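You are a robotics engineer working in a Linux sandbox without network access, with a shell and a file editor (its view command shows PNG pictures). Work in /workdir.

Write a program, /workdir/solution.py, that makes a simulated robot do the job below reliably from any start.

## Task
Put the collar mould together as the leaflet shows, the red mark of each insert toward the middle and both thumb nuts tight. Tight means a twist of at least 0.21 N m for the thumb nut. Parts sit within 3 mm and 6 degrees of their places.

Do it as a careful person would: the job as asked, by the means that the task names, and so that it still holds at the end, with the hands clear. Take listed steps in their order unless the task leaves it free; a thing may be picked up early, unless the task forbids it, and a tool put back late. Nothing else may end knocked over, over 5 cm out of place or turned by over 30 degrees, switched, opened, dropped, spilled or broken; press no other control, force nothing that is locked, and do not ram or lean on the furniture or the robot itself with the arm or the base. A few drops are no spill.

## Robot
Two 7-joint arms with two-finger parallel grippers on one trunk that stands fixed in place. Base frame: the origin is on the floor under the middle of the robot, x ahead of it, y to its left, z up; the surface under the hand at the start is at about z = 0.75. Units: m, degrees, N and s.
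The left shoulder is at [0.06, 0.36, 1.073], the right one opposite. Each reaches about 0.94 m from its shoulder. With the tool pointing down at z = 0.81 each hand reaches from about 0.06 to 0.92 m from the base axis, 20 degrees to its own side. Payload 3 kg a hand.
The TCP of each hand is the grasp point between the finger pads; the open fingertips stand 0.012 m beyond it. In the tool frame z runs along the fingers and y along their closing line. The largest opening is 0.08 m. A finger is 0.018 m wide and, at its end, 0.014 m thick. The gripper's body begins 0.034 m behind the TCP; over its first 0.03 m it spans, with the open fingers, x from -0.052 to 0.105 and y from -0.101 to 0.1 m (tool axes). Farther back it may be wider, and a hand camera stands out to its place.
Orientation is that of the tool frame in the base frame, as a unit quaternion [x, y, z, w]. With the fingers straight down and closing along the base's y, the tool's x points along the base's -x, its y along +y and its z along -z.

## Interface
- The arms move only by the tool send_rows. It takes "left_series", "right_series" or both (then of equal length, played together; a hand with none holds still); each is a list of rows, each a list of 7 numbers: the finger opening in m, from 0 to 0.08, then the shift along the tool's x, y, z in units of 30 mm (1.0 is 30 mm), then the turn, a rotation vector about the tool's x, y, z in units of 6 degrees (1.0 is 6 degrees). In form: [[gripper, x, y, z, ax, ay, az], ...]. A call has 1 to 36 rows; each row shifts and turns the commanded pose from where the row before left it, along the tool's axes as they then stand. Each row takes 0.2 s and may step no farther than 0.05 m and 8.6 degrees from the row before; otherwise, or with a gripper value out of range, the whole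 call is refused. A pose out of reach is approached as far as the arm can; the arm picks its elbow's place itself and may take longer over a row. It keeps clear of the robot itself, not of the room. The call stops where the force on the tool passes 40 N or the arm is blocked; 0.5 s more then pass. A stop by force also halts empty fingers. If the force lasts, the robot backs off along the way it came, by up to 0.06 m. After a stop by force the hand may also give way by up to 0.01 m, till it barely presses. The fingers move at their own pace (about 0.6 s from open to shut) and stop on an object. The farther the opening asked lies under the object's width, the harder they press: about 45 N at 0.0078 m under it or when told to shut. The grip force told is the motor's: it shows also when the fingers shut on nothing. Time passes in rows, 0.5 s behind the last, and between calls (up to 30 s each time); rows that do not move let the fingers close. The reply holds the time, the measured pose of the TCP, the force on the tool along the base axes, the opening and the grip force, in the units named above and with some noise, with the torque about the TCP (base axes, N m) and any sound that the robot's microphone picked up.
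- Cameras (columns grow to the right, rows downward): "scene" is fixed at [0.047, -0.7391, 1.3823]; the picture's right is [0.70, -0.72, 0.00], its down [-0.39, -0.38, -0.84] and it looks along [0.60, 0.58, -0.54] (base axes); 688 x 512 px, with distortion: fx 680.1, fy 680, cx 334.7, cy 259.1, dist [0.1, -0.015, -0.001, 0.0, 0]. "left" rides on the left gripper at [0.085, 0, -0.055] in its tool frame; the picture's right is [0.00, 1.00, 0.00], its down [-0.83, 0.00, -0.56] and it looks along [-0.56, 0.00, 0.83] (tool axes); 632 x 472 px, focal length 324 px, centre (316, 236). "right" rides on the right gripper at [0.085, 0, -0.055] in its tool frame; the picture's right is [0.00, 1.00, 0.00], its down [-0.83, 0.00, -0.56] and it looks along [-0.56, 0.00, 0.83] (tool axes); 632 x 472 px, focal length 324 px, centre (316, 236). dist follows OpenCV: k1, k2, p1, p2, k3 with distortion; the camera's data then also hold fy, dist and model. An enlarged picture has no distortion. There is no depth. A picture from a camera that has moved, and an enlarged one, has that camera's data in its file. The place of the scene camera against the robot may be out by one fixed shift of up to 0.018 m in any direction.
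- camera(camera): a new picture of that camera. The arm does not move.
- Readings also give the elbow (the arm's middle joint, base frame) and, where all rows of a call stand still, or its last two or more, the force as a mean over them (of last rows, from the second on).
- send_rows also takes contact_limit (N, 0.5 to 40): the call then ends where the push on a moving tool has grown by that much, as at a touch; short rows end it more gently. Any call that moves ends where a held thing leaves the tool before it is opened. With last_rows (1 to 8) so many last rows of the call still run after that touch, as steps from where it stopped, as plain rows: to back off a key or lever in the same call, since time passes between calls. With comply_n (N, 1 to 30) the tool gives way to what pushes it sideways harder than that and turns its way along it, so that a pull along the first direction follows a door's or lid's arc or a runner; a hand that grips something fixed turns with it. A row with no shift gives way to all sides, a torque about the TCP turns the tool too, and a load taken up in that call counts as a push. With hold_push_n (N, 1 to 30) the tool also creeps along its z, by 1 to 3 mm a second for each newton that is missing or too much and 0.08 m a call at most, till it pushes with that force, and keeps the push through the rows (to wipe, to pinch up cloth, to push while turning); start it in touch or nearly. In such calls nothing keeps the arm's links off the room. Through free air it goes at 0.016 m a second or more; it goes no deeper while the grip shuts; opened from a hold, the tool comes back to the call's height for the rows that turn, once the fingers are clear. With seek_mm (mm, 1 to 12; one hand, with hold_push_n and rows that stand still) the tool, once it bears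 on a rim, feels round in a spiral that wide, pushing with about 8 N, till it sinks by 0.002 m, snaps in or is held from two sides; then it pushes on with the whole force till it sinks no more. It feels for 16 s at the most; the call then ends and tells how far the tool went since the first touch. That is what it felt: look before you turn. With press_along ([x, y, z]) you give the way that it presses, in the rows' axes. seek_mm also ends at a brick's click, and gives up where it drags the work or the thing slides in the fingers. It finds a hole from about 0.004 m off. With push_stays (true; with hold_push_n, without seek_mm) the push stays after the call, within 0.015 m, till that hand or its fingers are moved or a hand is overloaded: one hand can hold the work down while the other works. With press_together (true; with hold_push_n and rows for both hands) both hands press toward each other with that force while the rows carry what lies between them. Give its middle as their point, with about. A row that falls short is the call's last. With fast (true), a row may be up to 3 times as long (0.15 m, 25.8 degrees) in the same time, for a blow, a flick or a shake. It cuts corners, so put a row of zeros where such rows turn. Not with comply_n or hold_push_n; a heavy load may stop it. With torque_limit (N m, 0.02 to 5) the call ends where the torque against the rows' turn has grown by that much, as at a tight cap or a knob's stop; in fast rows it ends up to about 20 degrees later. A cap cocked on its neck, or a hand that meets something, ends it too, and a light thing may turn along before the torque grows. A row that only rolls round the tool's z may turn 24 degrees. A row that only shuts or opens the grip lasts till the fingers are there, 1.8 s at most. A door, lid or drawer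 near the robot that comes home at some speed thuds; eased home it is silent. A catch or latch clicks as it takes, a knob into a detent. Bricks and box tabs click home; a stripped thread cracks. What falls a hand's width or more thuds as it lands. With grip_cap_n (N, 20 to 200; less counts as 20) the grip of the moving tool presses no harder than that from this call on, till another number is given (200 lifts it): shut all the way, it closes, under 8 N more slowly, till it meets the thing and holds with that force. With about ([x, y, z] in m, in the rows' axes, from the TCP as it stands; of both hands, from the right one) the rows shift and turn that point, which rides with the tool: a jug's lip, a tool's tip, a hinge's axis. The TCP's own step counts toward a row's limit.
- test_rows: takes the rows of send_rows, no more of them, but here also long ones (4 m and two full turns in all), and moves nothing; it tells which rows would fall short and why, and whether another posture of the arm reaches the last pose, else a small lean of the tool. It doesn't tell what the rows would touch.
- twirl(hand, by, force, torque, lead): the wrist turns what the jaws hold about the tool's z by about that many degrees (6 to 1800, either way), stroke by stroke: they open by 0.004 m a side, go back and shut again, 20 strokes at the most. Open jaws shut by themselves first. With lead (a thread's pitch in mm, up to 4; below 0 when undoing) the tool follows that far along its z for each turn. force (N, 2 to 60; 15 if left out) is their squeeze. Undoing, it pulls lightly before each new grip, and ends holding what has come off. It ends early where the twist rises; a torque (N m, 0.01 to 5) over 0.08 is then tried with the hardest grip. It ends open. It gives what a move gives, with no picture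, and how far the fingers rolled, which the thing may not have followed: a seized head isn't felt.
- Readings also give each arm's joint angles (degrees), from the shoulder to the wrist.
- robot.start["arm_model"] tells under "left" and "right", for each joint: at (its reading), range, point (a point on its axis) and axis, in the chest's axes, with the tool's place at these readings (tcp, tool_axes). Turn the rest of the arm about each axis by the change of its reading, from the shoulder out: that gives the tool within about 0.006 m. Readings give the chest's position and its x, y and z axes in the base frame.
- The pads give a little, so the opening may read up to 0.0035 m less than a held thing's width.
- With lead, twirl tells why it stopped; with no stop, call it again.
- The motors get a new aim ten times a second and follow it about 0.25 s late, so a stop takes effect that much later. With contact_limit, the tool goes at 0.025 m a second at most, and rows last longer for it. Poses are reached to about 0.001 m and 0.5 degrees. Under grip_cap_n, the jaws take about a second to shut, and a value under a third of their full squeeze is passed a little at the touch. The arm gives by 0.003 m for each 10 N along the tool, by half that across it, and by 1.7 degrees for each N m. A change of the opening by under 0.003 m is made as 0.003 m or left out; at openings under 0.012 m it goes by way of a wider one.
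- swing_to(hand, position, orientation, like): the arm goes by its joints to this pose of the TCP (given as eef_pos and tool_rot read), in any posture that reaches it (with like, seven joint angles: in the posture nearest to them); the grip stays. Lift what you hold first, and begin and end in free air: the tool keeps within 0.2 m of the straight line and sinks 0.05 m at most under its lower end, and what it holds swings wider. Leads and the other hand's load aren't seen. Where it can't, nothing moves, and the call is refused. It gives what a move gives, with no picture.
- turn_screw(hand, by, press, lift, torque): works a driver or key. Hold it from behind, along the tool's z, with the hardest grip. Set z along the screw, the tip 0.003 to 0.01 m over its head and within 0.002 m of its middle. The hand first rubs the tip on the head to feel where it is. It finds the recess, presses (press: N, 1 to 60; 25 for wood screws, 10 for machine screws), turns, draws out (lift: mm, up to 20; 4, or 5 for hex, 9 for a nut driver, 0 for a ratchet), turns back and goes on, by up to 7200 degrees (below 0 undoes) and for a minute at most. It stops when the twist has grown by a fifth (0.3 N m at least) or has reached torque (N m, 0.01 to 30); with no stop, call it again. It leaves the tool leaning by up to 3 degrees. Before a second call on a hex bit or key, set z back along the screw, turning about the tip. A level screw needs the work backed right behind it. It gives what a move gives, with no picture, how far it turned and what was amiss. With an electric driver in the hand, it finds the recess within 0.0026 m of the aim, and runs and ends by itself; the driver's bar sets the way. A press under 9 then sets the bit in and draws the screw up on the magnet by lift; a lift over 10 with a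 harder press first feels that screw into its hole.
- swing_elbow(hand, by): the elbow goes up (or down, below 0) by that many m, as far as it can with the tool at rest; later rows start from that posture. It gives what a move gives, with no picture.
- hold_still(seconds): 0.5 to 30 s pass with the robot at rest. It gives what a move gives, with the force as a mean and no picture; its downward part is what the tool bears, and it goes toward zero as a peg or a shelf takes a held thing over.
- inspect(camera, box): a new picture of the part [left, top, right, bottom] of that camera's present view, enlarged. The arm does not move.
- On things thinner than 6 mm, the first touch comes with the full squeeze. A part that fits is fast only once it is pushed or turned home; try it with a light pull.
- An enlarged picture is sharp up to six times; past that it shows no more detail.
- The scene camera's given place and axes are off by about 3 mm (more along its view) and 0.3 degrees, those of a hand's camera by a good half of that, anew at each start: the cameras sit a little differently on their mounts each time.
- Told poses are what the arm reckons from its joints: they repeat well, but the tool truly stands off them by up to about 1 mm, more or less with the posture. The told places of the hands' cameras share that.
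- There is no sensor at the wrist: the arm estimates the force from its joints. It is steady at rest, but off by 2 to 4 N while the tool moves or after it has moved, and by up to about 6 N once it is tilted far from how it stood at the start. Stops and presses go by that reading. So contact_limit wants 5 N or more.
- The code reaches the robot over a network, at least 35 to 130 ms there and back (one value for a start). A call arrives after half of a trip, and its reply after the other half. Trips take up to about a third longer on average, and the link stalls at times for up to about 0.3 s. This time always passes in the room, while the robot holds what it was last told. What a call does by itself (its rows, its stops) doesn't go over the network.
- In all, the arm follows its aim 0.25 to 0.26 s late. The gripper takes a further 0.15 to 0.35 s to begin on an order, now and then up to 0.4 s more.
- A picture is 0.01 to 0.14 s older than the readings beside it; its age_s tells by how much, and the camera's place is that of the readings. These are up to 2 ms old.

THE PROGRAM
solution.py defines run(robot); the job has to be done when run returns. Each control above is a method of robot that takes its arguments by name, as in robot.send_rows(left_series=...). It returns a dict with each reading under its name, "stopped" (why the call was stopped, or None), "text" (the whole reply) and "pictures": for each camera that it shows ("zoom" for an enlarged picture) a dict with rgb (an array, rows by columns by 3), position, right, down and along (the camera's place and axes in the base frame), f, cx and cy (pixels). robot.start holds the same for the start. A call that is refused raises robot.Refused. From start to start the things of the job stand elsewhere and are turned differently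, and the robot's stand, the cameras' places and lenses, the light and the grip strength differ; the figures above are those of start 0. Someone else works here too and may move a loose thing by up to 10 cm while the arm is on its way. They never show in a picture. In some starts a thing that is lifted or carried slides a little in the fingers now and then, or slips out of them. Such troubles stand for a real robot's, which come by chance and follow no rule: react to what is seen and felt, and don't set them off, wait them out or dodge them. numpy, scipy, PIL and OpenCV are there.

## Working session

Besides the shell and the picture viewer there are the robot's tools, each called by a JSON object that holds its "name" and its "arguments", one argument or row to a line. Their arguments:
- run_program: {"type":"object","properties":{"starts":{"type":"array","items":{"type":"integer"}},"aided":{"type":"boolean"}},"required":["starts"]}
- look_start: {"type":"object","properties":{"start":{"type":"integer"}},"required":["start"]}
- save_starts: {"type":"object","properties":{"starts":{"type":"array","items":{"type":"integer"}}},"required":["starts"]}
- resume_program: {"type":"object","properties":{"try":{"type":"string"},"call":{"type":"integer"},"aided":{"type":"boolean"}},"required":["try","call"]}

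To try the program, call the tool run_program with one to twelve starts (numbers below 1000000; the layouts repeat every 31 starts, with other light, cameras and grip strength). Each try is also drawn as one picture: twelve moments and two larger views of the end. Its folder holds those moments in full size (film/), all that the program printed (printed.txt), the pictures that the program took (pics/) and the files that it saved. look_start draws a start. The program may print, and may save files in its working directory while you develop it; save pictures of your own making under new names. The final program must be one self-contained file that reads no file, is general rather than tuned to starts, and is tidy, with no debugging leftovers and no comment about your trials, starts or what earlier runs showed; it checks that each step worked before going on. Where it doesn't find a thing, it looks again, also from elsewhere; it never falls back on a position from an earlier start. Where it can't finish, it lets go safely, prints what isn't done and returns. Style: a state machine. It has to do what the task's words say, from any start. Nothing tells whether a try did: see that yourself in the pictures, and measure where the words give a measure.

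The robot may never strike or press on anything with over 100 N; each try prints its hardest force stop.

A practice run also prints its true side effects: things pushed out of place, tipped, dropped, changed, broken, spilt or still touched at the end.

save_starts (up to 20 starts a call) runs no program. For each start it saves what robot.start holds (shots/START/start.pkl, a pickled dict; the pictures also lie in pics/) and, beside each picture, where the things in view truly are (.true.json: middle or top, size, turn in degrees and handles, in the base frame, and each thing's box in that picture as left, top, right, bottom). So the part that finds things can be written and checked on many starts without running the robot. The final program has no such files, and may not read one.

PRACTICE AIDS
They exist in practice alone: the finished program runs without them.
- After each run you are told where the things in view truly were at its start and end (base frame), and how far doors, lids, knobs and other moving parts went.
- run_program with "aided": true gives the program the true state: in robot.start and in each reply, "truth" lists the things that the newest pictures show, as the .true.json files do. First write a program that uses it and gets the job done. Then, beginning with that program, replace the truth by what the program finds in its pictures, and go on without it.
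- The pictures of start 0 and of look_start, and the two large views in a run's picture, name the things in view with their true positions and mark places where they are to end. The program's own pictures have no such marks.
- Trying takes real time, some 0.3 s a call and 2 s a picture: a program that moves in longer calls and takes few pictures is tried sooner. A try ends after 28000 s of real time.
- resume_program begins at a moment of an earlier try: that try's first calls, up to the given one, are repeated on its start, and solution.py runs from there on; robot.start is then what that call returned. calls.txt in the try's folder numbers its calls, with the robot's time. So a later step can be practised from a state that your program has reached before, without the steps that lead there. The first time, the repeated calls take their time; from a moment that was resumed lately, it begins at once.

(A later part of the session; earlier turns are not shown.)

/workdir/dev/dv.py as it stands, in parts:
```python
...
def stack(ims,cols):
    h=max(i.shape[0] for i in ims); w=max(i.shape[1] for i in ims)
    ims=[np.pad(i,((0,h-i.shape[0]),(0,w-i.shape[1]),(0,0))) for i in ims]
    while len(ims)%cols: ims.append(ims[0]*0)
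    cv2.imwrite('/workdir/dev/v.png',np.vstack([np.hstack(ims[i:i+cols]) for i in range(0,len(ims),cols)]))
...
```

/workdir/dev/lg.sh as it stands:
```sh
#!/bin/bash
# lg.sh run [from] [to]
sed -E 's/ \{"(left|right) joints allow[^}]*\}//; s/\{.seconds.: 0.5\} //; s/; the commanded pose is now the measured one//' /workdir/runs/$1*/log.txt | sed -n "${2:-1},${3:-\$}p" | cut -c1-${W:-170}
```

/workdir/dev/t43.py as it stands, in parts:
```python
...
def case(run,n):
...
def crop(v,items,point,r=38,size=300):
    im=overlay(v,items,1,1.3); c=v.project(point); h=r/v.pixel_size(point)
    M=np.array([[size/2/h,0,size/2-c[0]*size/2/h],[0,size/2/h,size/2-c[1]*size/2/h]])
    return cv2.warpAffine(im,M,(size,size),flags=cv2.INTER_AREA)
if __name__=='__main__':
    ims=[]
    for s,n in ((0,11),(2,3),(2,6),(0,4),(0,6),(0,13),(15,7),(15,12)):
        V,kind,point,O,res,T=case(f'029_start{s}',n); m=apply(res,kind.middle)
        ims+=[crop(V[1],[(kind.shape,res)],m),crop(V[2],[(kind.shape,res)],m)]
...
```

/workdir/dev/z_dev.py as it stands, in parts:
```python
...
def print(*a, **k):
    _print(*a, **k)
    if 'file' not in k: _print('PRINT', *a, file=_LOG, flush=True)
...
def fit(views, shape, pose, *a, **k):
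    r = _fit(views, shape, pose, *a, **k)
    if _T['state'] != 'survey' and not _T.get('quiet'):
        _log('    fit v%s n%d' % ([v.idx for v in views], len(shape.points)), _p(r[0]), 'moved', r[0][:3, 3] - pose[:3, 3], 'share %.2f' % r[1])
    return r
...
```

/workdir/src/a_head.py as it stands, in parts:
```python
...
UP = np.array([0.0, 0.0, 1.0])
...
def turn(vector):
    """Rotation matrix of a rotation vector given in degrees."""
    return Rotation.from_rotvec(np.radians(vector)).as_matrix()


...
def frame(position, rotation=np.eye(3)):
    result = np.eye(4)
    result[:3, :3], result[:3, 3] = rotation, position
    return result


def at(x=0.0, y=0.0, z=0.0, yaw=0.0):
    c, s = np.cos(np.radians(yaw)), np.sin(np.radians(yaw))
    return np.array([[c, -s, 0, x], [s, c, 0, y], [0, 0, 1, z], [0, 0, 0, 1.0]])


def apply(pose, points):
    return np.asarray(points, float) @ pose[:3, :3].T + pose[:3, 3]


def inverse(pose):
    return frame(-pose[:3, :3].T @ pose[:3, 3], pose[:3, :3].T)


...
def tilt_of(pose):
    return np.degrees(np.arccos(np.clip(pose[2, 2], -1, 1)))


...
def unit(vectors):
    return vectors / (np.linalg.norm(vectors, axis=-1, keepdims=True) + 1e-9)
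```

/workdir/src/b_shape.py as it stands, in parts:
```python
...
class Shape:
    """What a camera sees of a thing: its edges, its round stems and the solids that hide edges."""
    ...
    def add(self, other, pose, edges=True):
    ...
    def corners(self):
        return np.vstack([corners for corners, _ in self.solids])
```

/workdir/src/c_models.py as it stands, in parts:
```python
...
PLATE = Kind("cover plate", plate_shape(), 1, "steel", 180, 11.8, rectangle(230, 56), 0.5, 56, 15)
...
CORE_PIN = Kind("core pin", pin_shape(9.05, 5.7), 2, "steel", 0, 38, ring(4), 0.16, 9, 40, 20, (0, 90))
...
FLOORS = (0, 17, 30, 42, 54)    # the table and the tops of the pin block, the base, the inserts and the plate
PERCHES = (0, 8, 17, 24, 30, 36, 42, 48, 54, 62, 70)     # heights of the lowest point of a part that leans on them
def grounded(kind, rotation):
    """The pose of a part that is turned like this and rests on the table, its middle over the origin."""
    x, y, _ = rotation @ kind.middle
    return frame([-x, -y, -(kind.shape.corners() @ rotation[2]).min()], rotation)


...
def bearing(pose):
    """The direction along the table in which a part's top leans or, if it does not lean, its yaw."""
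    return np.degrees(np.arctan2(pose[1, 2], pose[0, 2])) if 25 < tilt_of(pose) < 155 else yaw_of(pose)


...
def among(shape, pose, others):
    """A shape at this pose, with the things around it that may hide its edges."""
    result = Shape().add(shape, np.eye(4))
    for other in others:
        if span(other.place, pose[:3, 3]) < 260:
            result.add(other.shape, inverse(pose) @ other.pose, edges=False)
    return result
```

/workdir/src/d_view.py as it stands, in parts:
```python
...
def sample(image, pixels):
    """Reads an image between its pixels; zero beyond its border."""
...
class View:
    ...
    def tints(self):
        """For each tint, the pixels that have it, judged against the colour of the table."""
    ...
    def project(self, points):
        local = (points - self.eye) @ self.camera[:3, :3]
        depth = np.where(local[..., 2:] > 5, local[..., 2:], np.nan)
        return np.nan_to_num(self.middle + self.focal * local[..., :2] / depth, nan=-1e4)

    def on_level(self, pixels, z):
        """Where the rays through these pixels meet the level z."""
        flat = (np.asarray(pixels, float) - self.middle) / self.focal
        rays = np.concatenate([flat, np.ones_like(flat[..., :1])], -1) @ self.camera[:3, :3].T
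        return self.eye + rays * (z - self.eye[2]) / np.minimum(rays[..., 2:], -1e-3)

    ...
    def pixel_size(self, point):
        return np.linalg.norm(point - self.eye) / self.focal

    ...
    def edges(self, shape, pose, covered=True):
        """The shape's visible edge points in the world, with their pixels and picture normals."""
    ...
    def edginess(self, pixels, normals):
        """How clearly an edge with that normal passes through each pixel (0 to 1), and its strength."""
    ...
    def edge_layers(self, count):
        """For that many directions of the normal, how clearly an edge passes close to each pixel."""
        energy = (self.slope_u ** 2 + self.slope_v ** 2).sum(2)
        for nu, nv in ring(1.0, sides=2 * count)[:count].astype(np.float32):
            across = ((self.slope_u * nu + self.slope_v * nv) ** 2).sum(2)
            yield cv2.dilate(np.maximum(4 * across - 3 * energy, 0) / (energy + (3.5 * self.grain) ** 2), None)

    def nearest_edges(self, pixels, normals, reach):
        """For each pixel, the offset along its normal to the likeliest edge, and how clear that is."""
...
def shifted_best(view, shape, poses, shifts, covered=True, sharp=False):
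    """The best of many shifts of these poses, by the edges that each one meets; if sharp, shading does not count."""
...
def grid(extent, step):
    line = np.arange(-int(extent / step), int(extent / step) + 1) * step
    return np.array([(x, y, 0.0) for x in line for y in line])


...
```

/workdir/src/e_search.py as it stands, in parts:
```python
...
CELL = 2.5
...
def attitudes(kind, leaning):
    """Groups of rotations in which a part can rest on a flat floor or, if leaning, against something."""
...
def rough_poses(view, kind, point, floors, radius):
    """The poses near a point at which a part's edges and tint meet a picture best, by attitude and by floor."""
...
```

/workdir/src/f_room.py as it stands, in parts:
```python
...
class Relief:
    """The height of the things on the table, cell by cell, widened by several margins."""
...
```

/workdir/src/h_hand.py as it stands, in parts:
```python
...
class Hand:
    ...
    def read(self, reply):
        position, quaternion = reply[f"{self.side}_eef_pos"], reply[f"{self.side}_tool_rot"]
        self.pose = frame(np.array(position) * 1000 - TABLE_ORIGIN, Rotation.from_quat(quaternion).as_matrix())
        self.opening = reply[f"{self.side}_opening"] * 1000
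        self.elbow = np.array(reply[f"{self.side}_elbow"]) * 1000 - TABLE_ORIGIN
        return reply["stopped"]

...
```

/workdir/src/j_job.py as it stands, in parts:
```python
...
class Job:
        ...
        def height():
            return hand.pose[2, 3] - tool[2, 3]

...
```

View /workdir/dev/v.png

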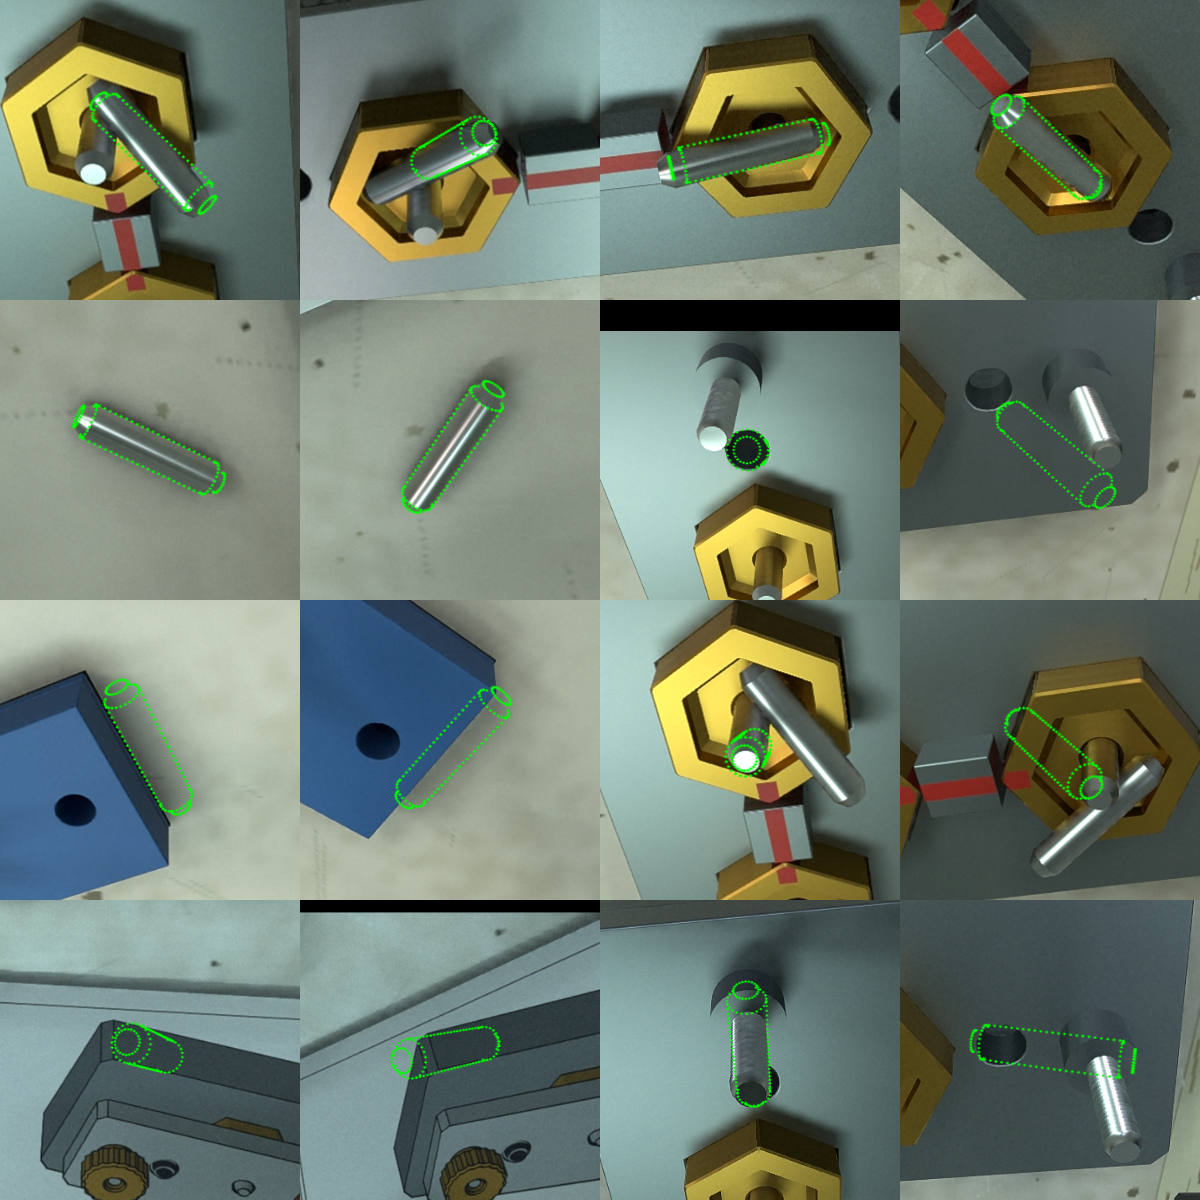

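```bash
cd /workdir && grep -n "fell short" runs/029_start*/log.txt | cut -c1-90 | head -30; n=$(grep -n "fell short" runs/029_start2/log.txt | head -1 | cut -d: -f1); W=200 dev/lg.sh 029_start2 $((n-32)) $((n+3))
```

```text
runs/029_start0/log.txt:369:PRINT lower: the right hand fell short
runs/029_start15/log.txt:275:PRINT lower: the right hand fell short
runs/029_start15/log.txt:354:PRINT lower: the left hand fell short
runs/029_start15/log.txt:530:PRINT lower: the right hand fell short
runs/029_start2/log.txt:559:PRINT lower: the right hand fell short
runs/029_start2/log.txt:613:PRINT lower: the right hand fell short
runs/029_start2/log.txt:674:PRINT lower: the right hand fell short
runs/029_start2/log.txt:736:PRINT lower: the right hand fell short
runs/029_start2/log.txt:792:PRINT lower: the right hand fell short
runs/029_start2/log.txt:854:PRINT lower: the right hand fell short
runs/029_start2/log.txt:911:PRINT lower: the right hand fell short
runs/029_start2/log.txt:965:PRINT lower: the right hand fell short
runs/029_start2/log.txt:1061:PRINT lower: the right hand fell short
runs/029_start2/log.txt:1119:PRINT lower: the right hand fell short
runs/029_start2/log.txt:1173:PRINT lower: the right hand fell short
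runs/029_start2/log.txt:1235:PRINT lower: the right hand fell short
runs/029_start2/log.txt:1379:PRINT lower: the right hand fell short
runs/029_start2/log.txt:1448:PRINT lower: the right hand fell short
runs/029_start20/log.txt:588:PRINT hunt: the right hand fell short
runs/029_start20/log.txt:627:PRINT hunt: the left hand fell short
  #421 654.9 r send_4  (654.0 -159.4 324.5 y0.1 t8.2) o79.6 g0 F[-1  0 -1] T-0.10 el[ 229 -299  596]  
  #422 656.0 r hold_0 (654.0 -159.6 324.1 y0.1 t8.0) o79.6 g0 F[-1  0  0] T-0.12 el[ 228 -299  596]  
  #424 659.5 l send_3  (654.8 289.6 326.2 y-0.1 t8.0) o79.6 g0 F[0 0 2] T0.12 el[208 276 602]  
  #425 660.7 l hold_0 (655.1 289.5 325.9 y-0.0 t8.0) o79.6 g0 F[-1  0  1] T0.08 el[208 276 601]  
  #427 662.4 r send_5  (654.6 -339.6 324.7 y-0.1 t8.0) o79.6 g0 F[-1  0 -2] T-0.10 el[ 210 -345  613]  
  #428 663.5 r hold_0 (654.6 -339.8 324.7 y-0.2 t8.0) o79.6 g0 F[-1  0 -2] T-0.08 el[ 210 -345  613]  
  things moul(695 -28 y97) pin (739 -278 y89) leaf(801 -53 y-91) cove(584 239 y83) thum(610 -338 y0) thum(659 -432 y-0) spru(559 -166 y0) guid(671 -334 y-0) guid(876 163 y0)
HUNT t=664 call 429
CHOOSE t=664 call 429
  #430 673.1 l send_2  (599.4 291.6 380.2 y0.2 t0.4) o79.6 g0 F[1 2 0] T0.03 el[129 372 642]  
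  #431 test {'every row is in reach': ''}
  #432 test {'every row is in reach': ''}
  leg guide pin right cost 0.1 grasp (671.1 -334.1 37.0 y90.0 t0.0) goal (704.3 -101.3 16.0 y7.4 t0.0) seat
APPROACH t=673 call 432
  #433 676.4 r send_12  (671.0 -333.7 82.5 y90.3 t0.2) o23.8 g0 F[ 0  0 -1] T-0.14 el[ 292 -352  553]  
  #434 677.5 r hold_0 (670.6 -333.9 82.1 y90.0 t0.3) o23.8 g0 F[0 0 0] T-0.06 el[ 292 -353  553]  
    fit v[120, 121] n96 (671.0 -332.9 -0.3 y0.0 t0.0) moved [-0.2  0.5 -0.3] share 0.92
GRASP t=678 call 436
  #437 679.0 r send_3  (670.8 -332.6 55.7 y90.0 t0.3) o23.8 g0 F[-1  1  0] T0.02 el[ 305 -351  539]  
  #438 680.4 r send_4 {'contact_limit': 9} (671.1 -332.8 36.2 y90.0 t0.4) o23.8 g0 F[-2  0  0] T-0.08 el[ 314 -350  528]  
  #439 681.6 r send_1  (671.1 -332.9 36.2 y90.0 t0.3) o10.9 g22 F[-2  1  0] T-0.06 el[ 313 -351  529]  
CARRY t=682 call 439
  #440 683.1 r send_4  (671.5 -333.3 117.9 y90.0 t0.4) o10.9 g21 F[ 0 -1 -3] T-0.27 el[ 275 -354  569]  
  #441 684.9 r send_6  (703.6 -101.1 116.4 y97.5 t0.5) o10.9 g22 F[-1  0 -2] T-0.09 el[ 309 -272  515]  
AIM t=685 call 441
  #442 686.0 r hold_0 (703.5 -100.8 116.7 y97.5 t0.4) o10.9 g22 F[-1  0 -2] T-0.07 el[ 309 -272  515]  
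    fit v[122, 123] n96 (703.4 -100.9 80.0 y7.5 t0.8) moved [-0.1  0.1 -0.1] share 0.82
    fit v[122] n1494 (694.3 -24.6 -1.0 y97.4 t0.0) moved [ 0.2  0.3 -1. ] share 0.76
  hold [-0.1  0.  36.7] axis [-0.4 -0.1] target (703.8 -98.1 15.0 y7.4 t0.0) tool (703.9 -98.5 51.7 y97.4 t0.4)
LOWER t=686 call 444
  #445 687.6 r send_3  (706.0 -97.0 89.3 y97.5 t1.0) o11.3 g22 F[-4  0 20] T0.06 el[ 318 -270  501]  
  #446 688.5 r send_1  (706.1 -96.8 89.7 y97.5 t1.0) o11.3 g22 F[ 0 -1 -1] T-0.05 el[ 318 -270  502]  
PRINT lower: the right hand fell short
RECOVER t=688 call 446
  #447 690.0 r hold_0 {'seconds': 1} (705.9 -96.8 89.7 y97.5 t1.0) o10.9 g22 F[ 0 -1 -1] T-0.05 el[ 318 -270  502]  
CARRY t=690 call 447
```

```bash
cd /workdir/dev && cat > t44.py <<'EOF'
from t43 import *
def fitted2(views, kind, point, others):
    radius, reach = (60, 16) if kind is PLATE else (25, 3)
    heights = np.minimum(Relief(others).height(point + grid(radius + 10, CELL), 0), FLOORS[-1])
    floors = [floor for floor in PERCHES if heights.min() - 15 < floor <= heights.max() + reach * heights.any()]
    slack = 4 * (floors[-1] > 0)
    for A,B in ((views[0],views[-1]),(views[-1],views[0])):
      for pose in rough_poses(A, kind, point, floors, radius)[:12]:
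        middle=apply(pose, kind.middle)
        shape, sight = among(kind.shape, pose, others), unit(middle - A.eye)
        hinge=unit(np.cross(sight,pose[:3,2]))
        poses=[at(*middle)@frame(UP*0,turn(hinge*a))@at(*-middle)@pose for a in range(-7*slack,7*slack+1,7)]
        pose = shifted_best(B, shape, poses, np.arange(-2*slack, 2*slack + 1)[:, None] * sight)
        leeway = (2, 2, 0.6 + slack / 3, 2 + slack, 2 + slack, 6)
        shape=among(kind.shape, pose, others)
        yield fit(views, shape, fit(views, shape, pose, leeway, 3)[0], leeway, 2)
def feats(views,kind,pose,others):
    shape=among(kind.shape,pose,others)
    sh=[fit(vs,shape,pose,(0,)*6,1)[1] for vs in (views[:2],views[-2:])]
    inner=among(Shape(),pose,others); 
    inner.stems=[(UP*4,UP*37,kind.width*f) for f in (.1,.22,.34)]
    sd=[]
    for v in (views[0],views[-1]):
        _,px,nr=v.edges(inner,pose); sd.append(v.edginess(px,nr)[0].sum()/max(len(px),60))
    return sh,sd
if __name__=='__main__':
  for a in sys.argv[1:]:
    s,ns=a.split(':')
    for n in ns.split(','):
        V,kind,point,O,res,T=case(f'029_start{s}',int(n)); t0=time.time(); out=[]; relief=Relief(O)
        for pose,share in fitted2(V,kind,point,O):
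            middle, foot = apply(pose, kind.middle), apply(pose, kind.shape.corners())[:, 2].min()
            borne = -4 < foot < relief.height(apply(pose, kind.shape.points), 1).max() + 4
            if not borne or middle[2] < relief.height(middle, 0) - 8: continue
            sh,sd=feats(V,kind,pose,O); e=min([(np.linalg.norm(c-middle),t) for c,t in T] or [(99,0)])
            out.append((min(sh),min(sd),share,min(e[0],99),abs(tilt_of(pose)-90)-abs(e[1]-90)))
        out.sort(reverse=True)
        print(s,n,'near %.0f'%min([np.linalg.norm(c-point) for c,t in T] or [999]),' | '.join('%.2f %.2f %.2f e%.0f/%.0f'%o for o in out[:3]),'%.0fs'%(time.time()-t0),flush=True)
EOF
(python t44.py 0:4,6,7,8,9,11,12,13,14,15,19,22,26 > o1.txt &  python t44.py 2:3,5,6 15:2,7,10,11,12,13,14 > o2.txt; wait); cat o1.txt o2.txt
```

```text
0 4 near 26 0.52 0.06 0.55 e10/-28 | 0.52 0.06 0.53 e10/-29 | 0.26 0.13 0.23 e39/-50 3s
0 6 near 66 0.39 0.48 0.41 e62/-90 | 0.38 0.53 0.41 e62/-90 | 0.34 0.39 0.39 e57/-88 4s
0 7 near 55 0.40 0.58 0.40 e58/-86 | 0.37 0.57 0.42 e59/-90 | 0.37 0.50 0.39 e59/-89 4s
0 8 near 169 0.46 0.66 0.49 e99/-66 | 0.46 0.53 0.49 e99/-68 | 0.44 0.47 0.51 e99/-57 4s
0 9 near 171 0.43 0.54 0.44 e99/-80 | 0.43 0.55 0.43 e99/-83 | 0.42 0.51 0.46 e99/-74 4s
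0 11 near 3 0.53 0.76 0.56 e1/2 | 0.47 0.41 0.51 e12/33 | 0.47 0.04 0.55 e11/-30 3s
0 12 near 9 0.37 0.00 0.43 e33/22 | 0.32 0.09 0.42 e30/11 | 0.31 0.40 0.38 e5/24 3s
0 13 near 3 0.29 0.04 0.43 e24/43 | 0.22 0.15 0.30 e15/45 | 0.22 0.00 0.27 e14/39 3s
0 14 near 2 0.59 0.65 0.62 e2/9 | 0.51 0.73 0.56 e1/-0 | 0.39 0.47 0.44 e10/30 3s
0 15 near 4 0.29 0.20 0.29 e10/53 | 0.26 0.00 0.33 e25/-19 | 0.26 0.09 0.42 e24/58 3s
0 19 near 162 0.37 0.52 0.40 e99/-84 | 0.37 0.56 0.43 e99/-87 | 0.36 0.63 0.43 e99/-80 4s
0 22 near 2 0.45 0.03 0.47 e15/-33 | 0.31 0.00 0.27 e11/-28 | 0.30 0.04 0.36 e16/52 3s
0 26 near 3 0.55 0.57 0.62 e1/0 | 0.42 0.00 0.54 e10/-18 | 0.38 0.22 0.41 e11/-25 3s
2 3 near 4 0.55 0.48 0.65 e1/0 | 0.54 0.48 0.64 e1/-0 | 0.46 0.25 0.46 e13/30 3s
2 5 near 4 0.60 0.64 0.59 e1/-0 | 0.50 0.55 0.51 e1/17 | 0.44 0.65 0.46 e3/-1 3s
2 6 near 5 0.68 0.59 0.69 e0/0 | 0.68 0.60 0.67 e1/0 | 0.12 0.03 0.16 e24/89 0s
15 2 near 36 0.44 0.00 0.49 e63/-89 | 0.34 0.18 0.40 e63/-13 | 0.32 0.16 0.39 e64/-8 4s
15 7 near 226 0.49 0.02 0.52 e99/-28 | 0.47 0.05 0.54 e99/-68 | 0.29 0.22 0.31 e99/-12 3s
15 10 near 27 0.31 0.05 0.33 e38/-41 | 0.28 0.11 0.33 e38/-28 | 0.27 0.00 0.30 e49/-27 4s
15 11 near 55 0.38 0.00 0.45 e64/-44 | 0.36 0.00 0.55 e59/-14 | 0.30 0.12 0.40 e40/-32 4s
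15 12 near 35 0.33 0.00 0.36 e38/-57 | 0.28 0.00 0.53 e59/-15 | 0.26 0.05 0.28 e39/-47 4s
15 13 near 28 0.29 0.11 0.30 e36/-46 | 0.26 0.03 0.32 e45/-57 | 0.22 0.14 0.33 e58/-19 4s
15 14 near 27 0.33 0.06 0.36 e36/-44 | 0.30 0.03 0.28 e61/-21 | 0.29 0.02 0.28 e61/-21 4s
```

```bash
cd /workdir/dev && cat > t45.py <<'EOF'
from t44 import *
ims=[]
def prof(v,kind,pose):
    axis=pose[:3,2]; m=apply(pose,kind.middle); side=unit(np.cross(axis,m-v.eye))
    P=m+np.linspace(-13,13,14)[:,None,None]*axis+np.linspace(-7,7,15)[None,:,None]*side
    return np.round(np.median(np.log(sample(v.rgb,v.project(P)).mean(-1)+10),0)*10).astype(int)
for s,n in ((0,11),(0,14),(0,26),(2,3),(2,5),(2,6),(0,6),(0,8),(0,12),(0,15),(0,13),(0,22)):
    V,kind,point,O,res,T=case(f'029_start{s}',n)
    out=[(min(feats(V,kind,p,O)[0]),p) for p,_ in fitted2(V,kind,point,O)]
    p=max(out,key=lambda o:o[0])[1]; m=apply(p,kind.middle)
    if n not in (12,15,13,22): print(s,n,prof(V[1],kind,p),prof(V[2],kind,p))
    else: print(s,n,len(V),[(o.kind.name[:4]) for o in O]); ims+=[crop(V[0],[(kind.shape,p)],point),crop(V[-1],[(kind.shape,p)],point)]
stack(ims,4)
EOF
python t45.py
```

```text
0 11 [43 45 45 44 50 51 43 42 42 42 42 38 36 36 41] [45 46 46 42 51 48 47 43 41 40 39 39 34 36 39]
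0 14 [44 45 46 44 49 55 45 43 43 44 43 41 37 37 40] [43 46 44 48 50 47 45 42 41 40 39 38 35 37 43]
0 26 [43 43 45 43 49 54 43 43 43 43 43 40 37 37 42] [39 39 39 42 42 44 55 48 42 42 43 43 39 40 40]
2 3 [35 35 34 39 40 41 43 46 41 43 43 42 47 46 46] [38 36 36 38 40 43 44 44 44 44 43 43 41 41 41]
2 5 [37 36 35 39 40 42 44 44 44 44 44 44 43 43 45] [39 36 35 43 43 44 52 44 50 51 44 43 51 51 51]
2 6 [47 46 46 44 43 43 43 50 44 44 45 45 42 44 46] [47 46 46 43 42 45 53 47 50 44 45 45 43 45 47]
0 6 [39 37 34 42 42 43 44 45 46 46 47 47 48 48 49] [43 43 43 43 43 43 43 43 43 43 43 46 46 46 46]
0 8 [48 48 47 47 46 46 45 44 43 42 41 40 37 38 39] [44 42 41 40 40 39 36 35 35 37 37 37 37 37 37]
0 12 4 ['moul', 'pin ', 'leaf', 'cove', 'thum', 'thum', 'spru', 'guid', 'guid']
0 15 4 ['moul', 'pin ', 'leaf', 'cove', 'thum', 'thum', 'spru', 'guid', 'guid']
0 13 4 ['moul', 'pin ', 'leaf', 'cove', 'thum', 'thum', 'spru', 'guid', 'guid']
0 22 4 ['moul', 'pin ', 'leaf', 'cove', 'thum', 'thum', 'spru', 'guid', 'guid']
```

View /workdir/dev/v.png

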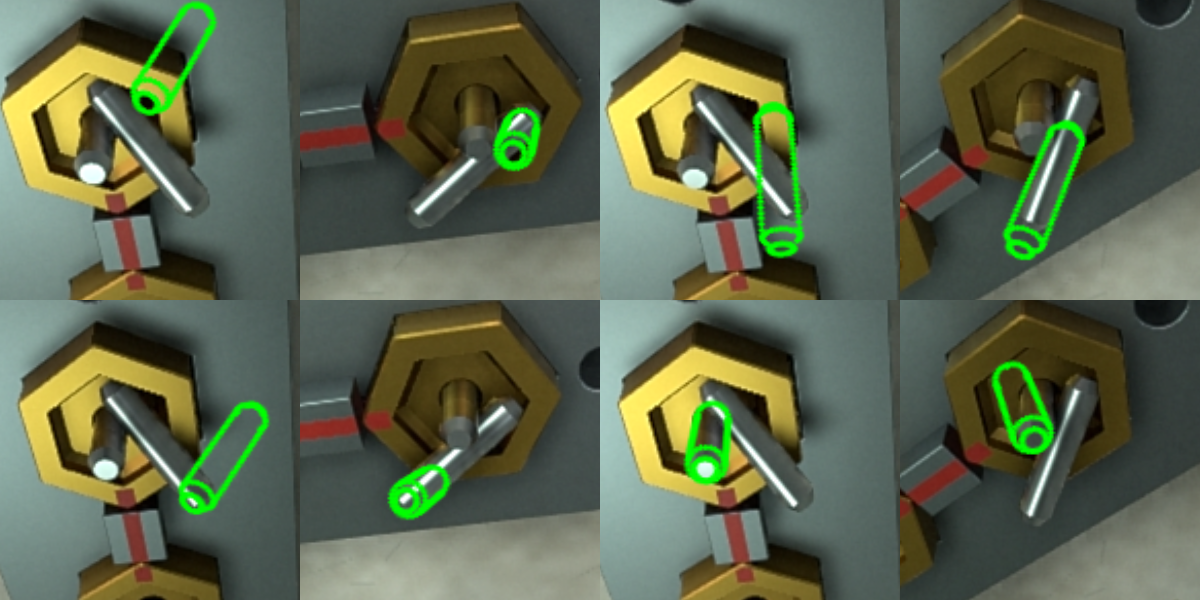

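```bash
cd /workdir/dev && cat > t44.py <<'EOF'
from t43 import *
def rough2(view, kind, point, floors, radius, keep=2):
    reach, pad, options = int(radius / view.pixel_size(point) / 2), 200, []
    layers = np.array([*view.edge_layers(12), view.tints[kind.tint]], np.float32)[:, ::2, ::2]
    windows = np.lib.stride_tricks.sliding_window_view(np.pad(layers, ((0, 0), (pad, pad), (pad, pad))),
                                                       (2 * reach + 1,) * 2, (1, 2))
    middle = view.project(point)
    shape=Shape().add(kind.shape,np.eye(4))
    if kind is CORE_PIN: shape.stems+=[(UP*3,UP*38,2.6)]
    for group in attitudes(kind, floors[-1] > 0):
        best = {}
        for rotation in group:
            pose = frame(point - rotation @ kind.middle, rotation)
            _, pixels, normals = seen(view,shape,pose)
            every = len(pixels) // 70 + 1
            layer = np.round(np.arctan2(normals[::every, 1], normals[::every, 0]) * 12 / np.pi).astype(int) % 12
            offsets = np.vstack([pixels[::every] - middle, 0.8 * (pixels[::2 * every] - middle)])
            layer = np.append(layer, np.full(len(offsets) - len(layer), 12))
            for floor in floors if len(layer) > 20 else ():
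                level = floor + apply(grounded(kind, rotation), kind.middle)[2]
                scale = (view.eye[2] - point[2]) / (view.eye[2] - level)
                u, v = np.clip(np.round((middle + scale * offsets) / 2).astype(int) + pad - reach,
                               0, np.array(windows.shape[2:0:-1]) - 1).T
                merits = windows[layer, v, u].mean(0)
                if merits.max() > best.get(floor, [0])[0]:
                    shift = 2 * (np.array(np.unravel_index(merits.argmax(), merits.shape))[::-1] - reach)
                    place = view.on_level(middle + shift, level)
                    best[floor] = merits.max(), frame(place - rotation @ kind.middle, rotation)
        options += sorted(best.values(),key=lambda o:-o[0])[:keep]
    return [pose for _, pose in sorted(options, key=lambda option: -option[0])[:20]]
def seen(view,shape,pose):
    a=view.edges(KK.shape,pose,False)
    if KK is not CORE_PIN: return a
    b=view.edges(INNER,pose,False)
    return [np.vstack(x) for x in zip(a,b)]
INNER=Shape(); INNER.stems=[(UP*3,UP*38,2.6)]
def fitted2(views, kind, point, others):
    global KK; KK=kind
    radius, reach = (60, 16) if kind is PLATE else (25, 3)
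    heights = np.minimum(Relief(others).height(point + grid(radius + 10, CELL), 0), FLOORS[-1])
    floors = [floor for floor in PERCHES if heights.min() - 15 < floor <= heights.max() + reach * heights.any()]
    slack = 4 * (floors[-1] > 0)
    for A,B in ((views[0],views[-1]),(views[-1],views[0])):
      for pose in rough2(A, kind, point, floors, radius):
        middle=apply(pose, kind.middle)
        shape, sight = among(kind.shape, pose, []), unit(middle - A.eye)
        hinge=unit(np.cross(sight,pose[:3,2]))
        poses=[at(*middle)@frame(UP*0,turn(hinge*a))@at(*-middle)@pose for a in range(-5*slack,5*slack+1,5)]
        pose = shifted_best(B, shape, poses, np.arange(-5*slack, 5*slack + 1)[:, None] * sight)
        leeway = (2, 2, 0.6 + slack / 3, 2 + slack, 2 + slack, 6)
        shape=among(kind.shape, pose, others)
        yield fit(views, shape, fit(views, shape, pose, leeway, 3)[0], leeway, 2)
def feats(views,kind,pose,others):
    shape=among(kind.shape,pose,others)
    sh=[fit(vs,shape,pose,(0,)*6,1)[1] for vs in (views[:2],views[-2:])]
    inner=among(Shape(),pose,others); 
    inner.stems=[(UP*4,UP*37,kind.width*f) for f in (.1,.22,.34)]
    sd=[]
    for v in (views[0],views[-1]):
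        _,px,nr=v.edges(inner,pose); sd.append(v.edginess(px,nr)[0].sum()/max(len(px),60))
    return sh,sd
def parts(views,kind,pose,others):
    out=[]
    for v in views[1:3]:
        P,px,nr=v.edges(among(kind.shape,pose,others),pose); L=apply(inverse(pose),P); size=v.pixel_size(P.mean(0))
        o,c=v.nearest_edges(px,nr,max(1.5,.6/size)); f=(c>.3)&(np.abs(o)<max(1,.7/size))
        s=np.cross(UP,apply(inverse(pose),v.eye)); mid=(L[:,2]>3.2)&(L[:,2]<37.8)
        out.append('/'.join('%d'%(9.9*f[k].mean()) if k.any() else '-' for k in (mid&(L@s>0),mid&(L@s<0),L[:,2]<3.2,L[:,2]>37.8)))
    return ' '.join(out)
if __name__=='__main__':
  for a in sys.argv[1:]:
    s,ns=a.split(':')
    for n in ns.split(','):
        V,kind,point,O,res,T=case(f'029_start{s}',int(n)); t0=time.time(); out=[]; relief=Relief(O)
        for pose,share in fitted2(V,kind,point,O):
            middle, foot = apply(pose, kind.middle), apply(pose, kind.shape.corners())[:, 2].min()
            borne = -4 < foot < relief.height(apply(pose, kind.shape.points), 1).max() + 4
            if not borne or middle[2] < relief.height(middle, 0) - 8: continue
            sh,sd=feats(V,kind,pose,O); e=min([(np.linalg.norm(c-middle),t) for c,t in T] or [(99,0)])
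            out.append((min(sh),min(sd),min(e[0],99),abs(tilt_of(pose)-90)-abs(e[1]-90),parts(V,kind,pose,O)))
        out.sort(key=lambda o:-o[0]-min(o[1],.4)/2)
        print(s,n,'near %.0f'%min([np.linalg.norm(c-point) for c,t in T] or [999]),' | '.join('%.2f %.2f e%.0f/%.0f %s'%o for o in out[:2]),'%.0fs'%(time.time()-t0),flush=True)
EOF
(python t44.py 0:4,6,7,8,9,11,12,13,14,15,19,22,26 > o1.txt &  python t44.py 2:3,5,6 15:2,7,10,11,12,13,14 > o2.txt; wait); cat o1.txt o2.txt
```

```text
0 4 near 26 0.38 0.13 e30/-59 3/6/-/3 6/6/-/4 | 0.21 0.48 e26/-84 7/1/0/2 1/1/4/0 3s
0 6 near 66 0.40 0.54 e62/-85 9/9/2/2 5/9/4/1 | 0.40 0.54 e62/-90 8/9/2/1 5/9/3/1 4s
0 7 near 55 0.39 0.63 e61/-83 9/9/2/1 6/9/1/1 | 0.39 0.57 e58/-86 5/9/4/1 4/9/5/1 5s
0 8 near 169 0.43 0.53 e99/-63 8/7/5/2 8/3/2/5 | 0.42 0.56 e99/-66 8/7/5/1 6/6/1/5 4s
0 9 near 171 0.47 0.46 e99/-50 7/8/3/3 6/8/4/3 | 0.45 0.49 e99/-75 9/9/4/2 6/7/2/4 4s
0 11 near 3 0.57 0.78 e1/0 6/8/6/4 9/7/6/6 | 0.57 0.61 e5/13 9/8/-/4 8/9/-/4 3s
0 12 near 9 0.57 0.61 e1/-2 7/9/3/5 8/9/4/5 | 0.33 0.56 e5/-4 3/9/1/1 9/8/2/1 3s
0 13 near 3 0.32 0.50 e5/-5 2/9/0/1 9/8/1/0 | 0.35 0.17 e11/48 4/1/-/4 0/9/-/2 3s
0 14 near 2 0.59 0.00 e7/-16 0/-/-/8 9/6/-/7 | 0.38 0.66 e6/-1 8/9/8/1 6/3/0/5 3s
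0 15 near 4 0.57 0.74 e0/1 7/9/3/6 9/9/4/5 | 0.49 0.67 e1/-4 9/6/5/1 9/8/7/2 3s
0 19 near 162 0.38 0.54 e99/-86 8/9/2/2 5/9/2/1 | 0.37 0.62 e99/-76 9/9/5/2 7/9/6/1 4s
0 22 near 2 0.55 0.70 e1/0 8/9/2/5 6/9/4/6 | 0.52 0.70 e1/1 8/8/3/5 6/9/5/6 3s
0 26 near 3 0.36 0.55 e3/-0 9/6/2/0 9/7/2/3 | 0.35 0.55 e3/-0 9/6/2/0 9/7/2/3 3s
2 3 near 4 0.54 0.48 e1/0 9/9/7/2 7/9/9/6 | 0.52 0.48 e1/0 9/9/7/2 7/9/9/7 4s
2 5 near 4 0.60 0.63 e1/0 9/9/9/4 9/9/4/4 | 0.60 0.63 e1/0 9/9/8/4 9/9/4/4 4s
2 6 near 5 0.68 0.60 e1/0 9/9/6/4 9/9/6/7 | 0.44 0.59 e3/1 7/7/6/2 6/7/4/2 1s
15 2 near 36 0.37 0.24 e64/-15 9/7/6/2 7/6/1/1 | 0.49 0.00 e61/-79 5/5/6/2 -/-/6/- 4s
15 7 near 226 0.49 0.12 e99/-8 9/0/-/5 5/9/-/5 | 0.49 0.11 e99/-5 7/2/-/5 8/9/-/3 3s
15 10 near 27 0.32 0.56 e26/-16 4/4/-/3 9/1/-/2 | 0.27 0.61 e26/-16 6/4/-/3 9/0/-/1 4s
15 11 near 55 0.36 0.00 e59/-14 9/8/-/7 1/1/0/4 | 0.29 0.02 e53/-80 6/6/3/2 1/3/2/3 4s
15 12 near 35 0.39 0.00 e52/-75 4/-/6/- 7/-/3/- | 0.36 0.00 e52/-83 8/-/5/9 4/-/4/- 4s
15 13 near 28 0.32 0.06 e32/-84 4/-/9/1 5/-/9/1 | 0.25 0.12 e64/-2 8/2/0/3 1/7/3/6 4s
15 14 near 27 0.28 0.34 e34/-21 9/0/1/1 2/7/1/2 | 0.28 0.10 e28/-90 6/2/6/5 -/2/-/3 3s/workdir/dev/t44.py:65: RuntimeWarning: Mean of empty slice.
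  P,px,nr=v.edges(among(kind.shape,pose,others),pose); L=apply(inverse(pose),P); size=v.pixel_size(P.mean(0))
numpy/_core/_methods.py:136: RuntimeWarning: invalid value encountered in divide
  ret = um.true_divide(
/workdir/dev/t44.py:65: RuntimeWarning: Mean of empty slice.
  P,px,nr=v.edges(among(kind.shape,pose,others),pose); L=apply(inverse(pose),P); size=v.pixel_size(P.mean(0))
numpy/_core/_methods.py:136: RuntimeWarning: invalid value encountered in divide
  ret = um.true_divide(
```

```bash
cd /workdir/dev && python - <<'EOF'
s=open('t44.py').read()
s=s.replace('''        yield fit(views, shape, fit(views, shape, pose, leeway, 3)[0], leeway, 2)
''','''        pose=fit(views, shape, pose, leeway, 3)[0]
        pose=joint(views[1:3],among(kind.shape,pose,others),[pose],np.arange(-9,9.1,.5)[:,None]*pose[:3,2])
        yield fit(views, among(kind.shape,pose,others), pose, leeway, 2)
def joint(views,shape,poses,shifts):
    merits=np.zeros((len(poses),len(shifts)))
    for (row,pose),view in itertools.product(enumerate(poses),views):
        points,_,normals=view.edges(shape,pose)
        if len(points)<6: continue
        pixels=view.project(points+shifts[:,None]); c,st=view.edginess(pixels,normals)
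        merits[row]+=c.mean(1)
    r,c=np.unravel_index(merits.argmax(),merits.shape)
    return at(*shifts[c])@poses[r]
def bulge(view,kind,pose):
    axis=pose[:3,2]; m=apply(pose,kind.middle); side=unit(np.cross(axis,m-view.eye))
    P=m+np.linspace(-15,15,16)[:,None,None]*axis+np.linspace(-3.8,3.8,13)[None,:,None]*side
    t=np.log(sample(view.rgb,view.project(P)).mean(-1)+10)
    return np.percentile(t-np.linspace(t[:,0],t[:,-1],13).T,30,axis=0).max()
''')
s=s.replace("parts(V,kind,pose,O)))","'%.2f %.2f'%(bulge(V[1],kind,pose),bulge(V[2],kind,pose))))")
open('t44.py','w').write(s)
EOF
(python t44.py 0:4,6,7,8,9,11,12,13,14,15,19,22,26 > o1.txt &  python t44.py 2:3,5,6 15:2,7,10,11,12,13,14 > o2.txt; wait); cat o1.txt o2.txt
```

```text
0 4 near 26 0.38 0.13 e30/-59 0.10 0.00 | 0.43 0.00 e33/-75 0.01 0.00 3s
0 6 near 66 0.40 0.54 e62/-85 0.05 0.00 | 0.40 0.53 e62/-90 0.04 0.00 5s
0 7 near 55 0.40 0.56 e58/-86 0.00 0.02 | 0.38 0.63 e61/-84 0.07 0.01 5s
0 8 near 169 0.43 0.52 e99/-64 0.08 0.00 | 0.42 0.53 e99/-77 0.00 0.14 4s
0 9 near 171 0.45 0.54 e99/-76 0.00 0.15 | 0.44 0.47 e99/-49 0.00 0.15 4s
0 11 near 3 0.56 0.61 e5/13 1.08 0.03 | 0.56 0.77 e1/-0 1.09 0.80 3s
0 12 near 9 0.56 0.60 e1/-1 1.04 0.86 | 0.42 0.58 e3/-4 0.02 0.94 3s
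0 13 near 3 0.31 0.53 e3/-5 0.07 0.92 | 0.36 0.17 e11/48 0.01 0.75 3s
0 14 near 2 0.43 0.65 e5/25 0.99 0.00 | 0.60 0.00 e7/-16 0.21 0.17 3s
0 15 near 4 0.57 0.74 e0/1 1.09 0.92 | 0.49 0.67 e1/-5 0.73 0.99 3s
0 19 near 162 0.39 0.60 e99/-79 0.00 0.03 | 0.38 0.53 e99/-86 0.00 0.00 5s
0 22 near 2 0.54 0.70 e1/0 1.04 1.06 | 0.52 0.69 e1/1 1.03 1.09 3s
0 26 near 3 0.55 0.57 e1/0 1.07 0.93 | 0.55 0.57 e1/0 1.07 0.93 3s
2 3 near 4 0.54 0.48 e1/0 0.39 0.35 | 0.52 0.48 e1/0 0.39 0.35 4s
2 5 near 4 0.61 0.63 e1/0 0.23 1.04 | 0.60 0.63 e1/0 0.23 1.04 4s
2 6 near 5 0.68 0.60 e1/0 0.47 0.91 | 0.44 0.59 e3/1 0.01 0.00 1s
15 2 near 36 0.41 0.18 e59/-77 0.00 0.04 | 0.38 0.24 e64/-15 0.31 0.09 4s
15 7 near 226 0.49 0.13 e99/-7 0.00 0.07 | 0.37 0.34 e99/-22 0.00 0.03 3s
15 10 near 27 0.32 0.58 e26/-16 0.00 0.02 | 0.31 0.61 e26/-16 0.00 0.01 4s
15 11 near 55 0.35 0.00 e59/-14 0.23 0.00 | 0.25 0.00 e53/-0 0.00 0.00 4s
15 12 near 35 0.43 0.00 e53/-68 0.00 0.00 | 0.41 0.00 e52/-82 0.00 0.00 4s
15 13 near 28 0.43 0.10 e63/-0 0.14 0.00 | 0.30 0.06 e32/-85 0.14 0.00 4s
15 14 near 27 0.26 0.32 e39/-21 0.20 0.13 | 0.28 0.11 e28/-89 0.00 0.00 4s
```

```bash
cd /workdir/dev && cat > t46.py <<'EOF'
from t44 import *
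def pin_poses(views,kind,point,floors,radius):
    levels=np.arange(floors[0]+kind.width/2,floors[-1]+22 if floors[-1] else 7,2.5)
    places=((point*[1,1,0]+grid(radius,1.5))[:,None]+UP*levels[:,None]).reshape(-1,3)
    stations,weights=np.array([-26,-15,-5,5,15,26]),np.array([-.2,.25,.25,.25,.25,-.2])
    sights=[(v,[cv2.blur(l,(int(.8*kind.width/v.pixel_size(point)),)*2) for l in v.edge_layers(24)],v.project(places)) for v in views]
    options=[]
    for rotation in sum(attitudes(kind,floors[-1]>0),[]):
        merit=np.inf
        for v,layers,pixels in sights:
            du,dv=(v.project(point+rotation[:,2])-v.project(point-rotation[:,2]))/2
            layer=layers[round(np.arctan2(du,-dv)*24/np.pi)%24]
            bar=sum(w*cv2.warpAffine(layer,np.float32([[1,0,-s*du],[0,1,-s*dv]]),layer.shape[::-1]) for s,w in zip(stations,weights))
            merit=np.minimum(merit,sample(bar.astype(np.float32),pixels))
        options.append((merit.max(),frame(places[merit.argmax()]-rotation@kind.middle,rotation)))
    return sorted(options,key=lambda o:-o[0])
for a in sys.argv[1:]:
    s,ns=a.split(':')
    for n in ns.split(','):
        V,kind,point,O,res,T=case(f'029_start{s}',int(n)); t0=time.time()
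        heights = np.minimum(Relief(O).height(point + grid(35, CELL), 0), FLOORS[-1])
        floors = [floor for floor in PERCHES if heights.min() - 15 < floor <= heights.max() + 3 * heights.any()]
        out=[]
        for m,pose in pin_poses((V[0],V[-1]),kind,point,floors,25)[:4]:
            middle=apply(pose,kind.middle); e=min([(np.linalg.norm(c-middle),t) for c,t in T] or [(99,0)])
            out.append('%.2f e%.0f/%.0f b%.0f'%(m,min(e[0],99),abs(tilt_of(pose)-90)-abs(e[1]-90),bearing(pose)))
        print(s,n,' | '.join(out),'%.0fs'%(time.time()-t0),flush=True)
EOF
(python t46.py 0:4,6,8,11,12,13,14,15,22,26 > o1.txt &  python t46.py 2:3,5,6 15:2,7,10,12,14 > o2.txt; wait); cat o1.txt o2.txt
```

```text
0 4 0.70 e24/-60 b146 | 0.67 e25/-60 b154 | 0.67 e25/-75 b141 | 0.66 e25/-90 b135 3s
0 6 0.71 e60/-90 b30 | 0.71 e60/-90 b-150 | 0.68 e59/-75 b16 | 0.66 e57/-75 b-149 3s
0 8 0.80 e99/-88 b30 | 0.80 e99/-88 b-150 | 0.80 e99/-88 b22 | 0.80 e99/-88 b-158 3s
0 11 0.83 e7/-16 b38 | 0.83 e7/-16 b-142 | 0.78 e2/-1 b47 | 0.77 e2/14 b43 3s
0 12 0.81 e3/-1 b39 | 0.80 e2/-1 b47 | 0.78 e5/-1 b31 | 0.77 e5/14 b34 3s
0 13 0.76 e2/-1 b47 | 0.76 e2/-1 b39 | 0.75 e5/-1 b31 | 0.74 e5/-16 b45 3s
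0 14 0.80 e3/-15 b38 | 0.80 e3/-15 b-142 | 0.78 e1/0 b47 | 0.77 e2/0 b39 3s
0 15 0.88 e2/0 b39 | 0.85 e2/15 b43 | 0.84 e5/-15 b38 | 0.84 e5/-15 b-142 2s
0 22 0.87 e2/0 b39 | 0.85 e2/15 b43 | 0.84 e2/-15 b38 | 0.84 e2/-15 b-142 2s
0 26 0.79 e5/0 b39 | 0.78 e5/0 b47 | 0.78 e5/0 b31 | 0.77 e5/15 b34 2s
2 3 0.67 e31/17 b-94 | 0.67 e4/2 b-78 | 0.67 e8/2 b-86 | 0.66 e31/17 b-103 3s
2 5 0.73 e22/47 b-105 | 0.72 e6/2 b-78 | 0.72 e23/47 b-90 | 0.72 e9/17 b-94 3s
2 6 0.86 e1/0 b120 | 0.86 e1/0 b-60 | 0.83 e2/0 b112 | 0.83 e2/0 b-68 1s
15 2 0.60 e57/-75 b8 | 0.59 e56/-75 b0 | 0.59 e43/-90 b98 | 0.59 e43/-90 b-83 3s
15 7 0.67 e99/-45 b-32 | 0.64 e99/-60 b-34 | 0.64 e99/-15 b-90 | 0.64 e99/-45 b-42 3s
15 10 0.71 e25/-60 b146 | 0.68 e25/-75 b133 | 0.67 e23/-60 b137 | 0.66 e24/-75 b-55 3s
15 12 0.66 e25/-90 b128 | 0.66 e25/-90 b-53 | 0.66 e23/-75 b-55 | 0.65 e25/-60 b146 3s
15 14 0.66 e32/-45 b127 | 0.62 e27/-90 b68 | 0.62 e27/-90 b-112 | 0.61 e25/-45 b-138 3s
```

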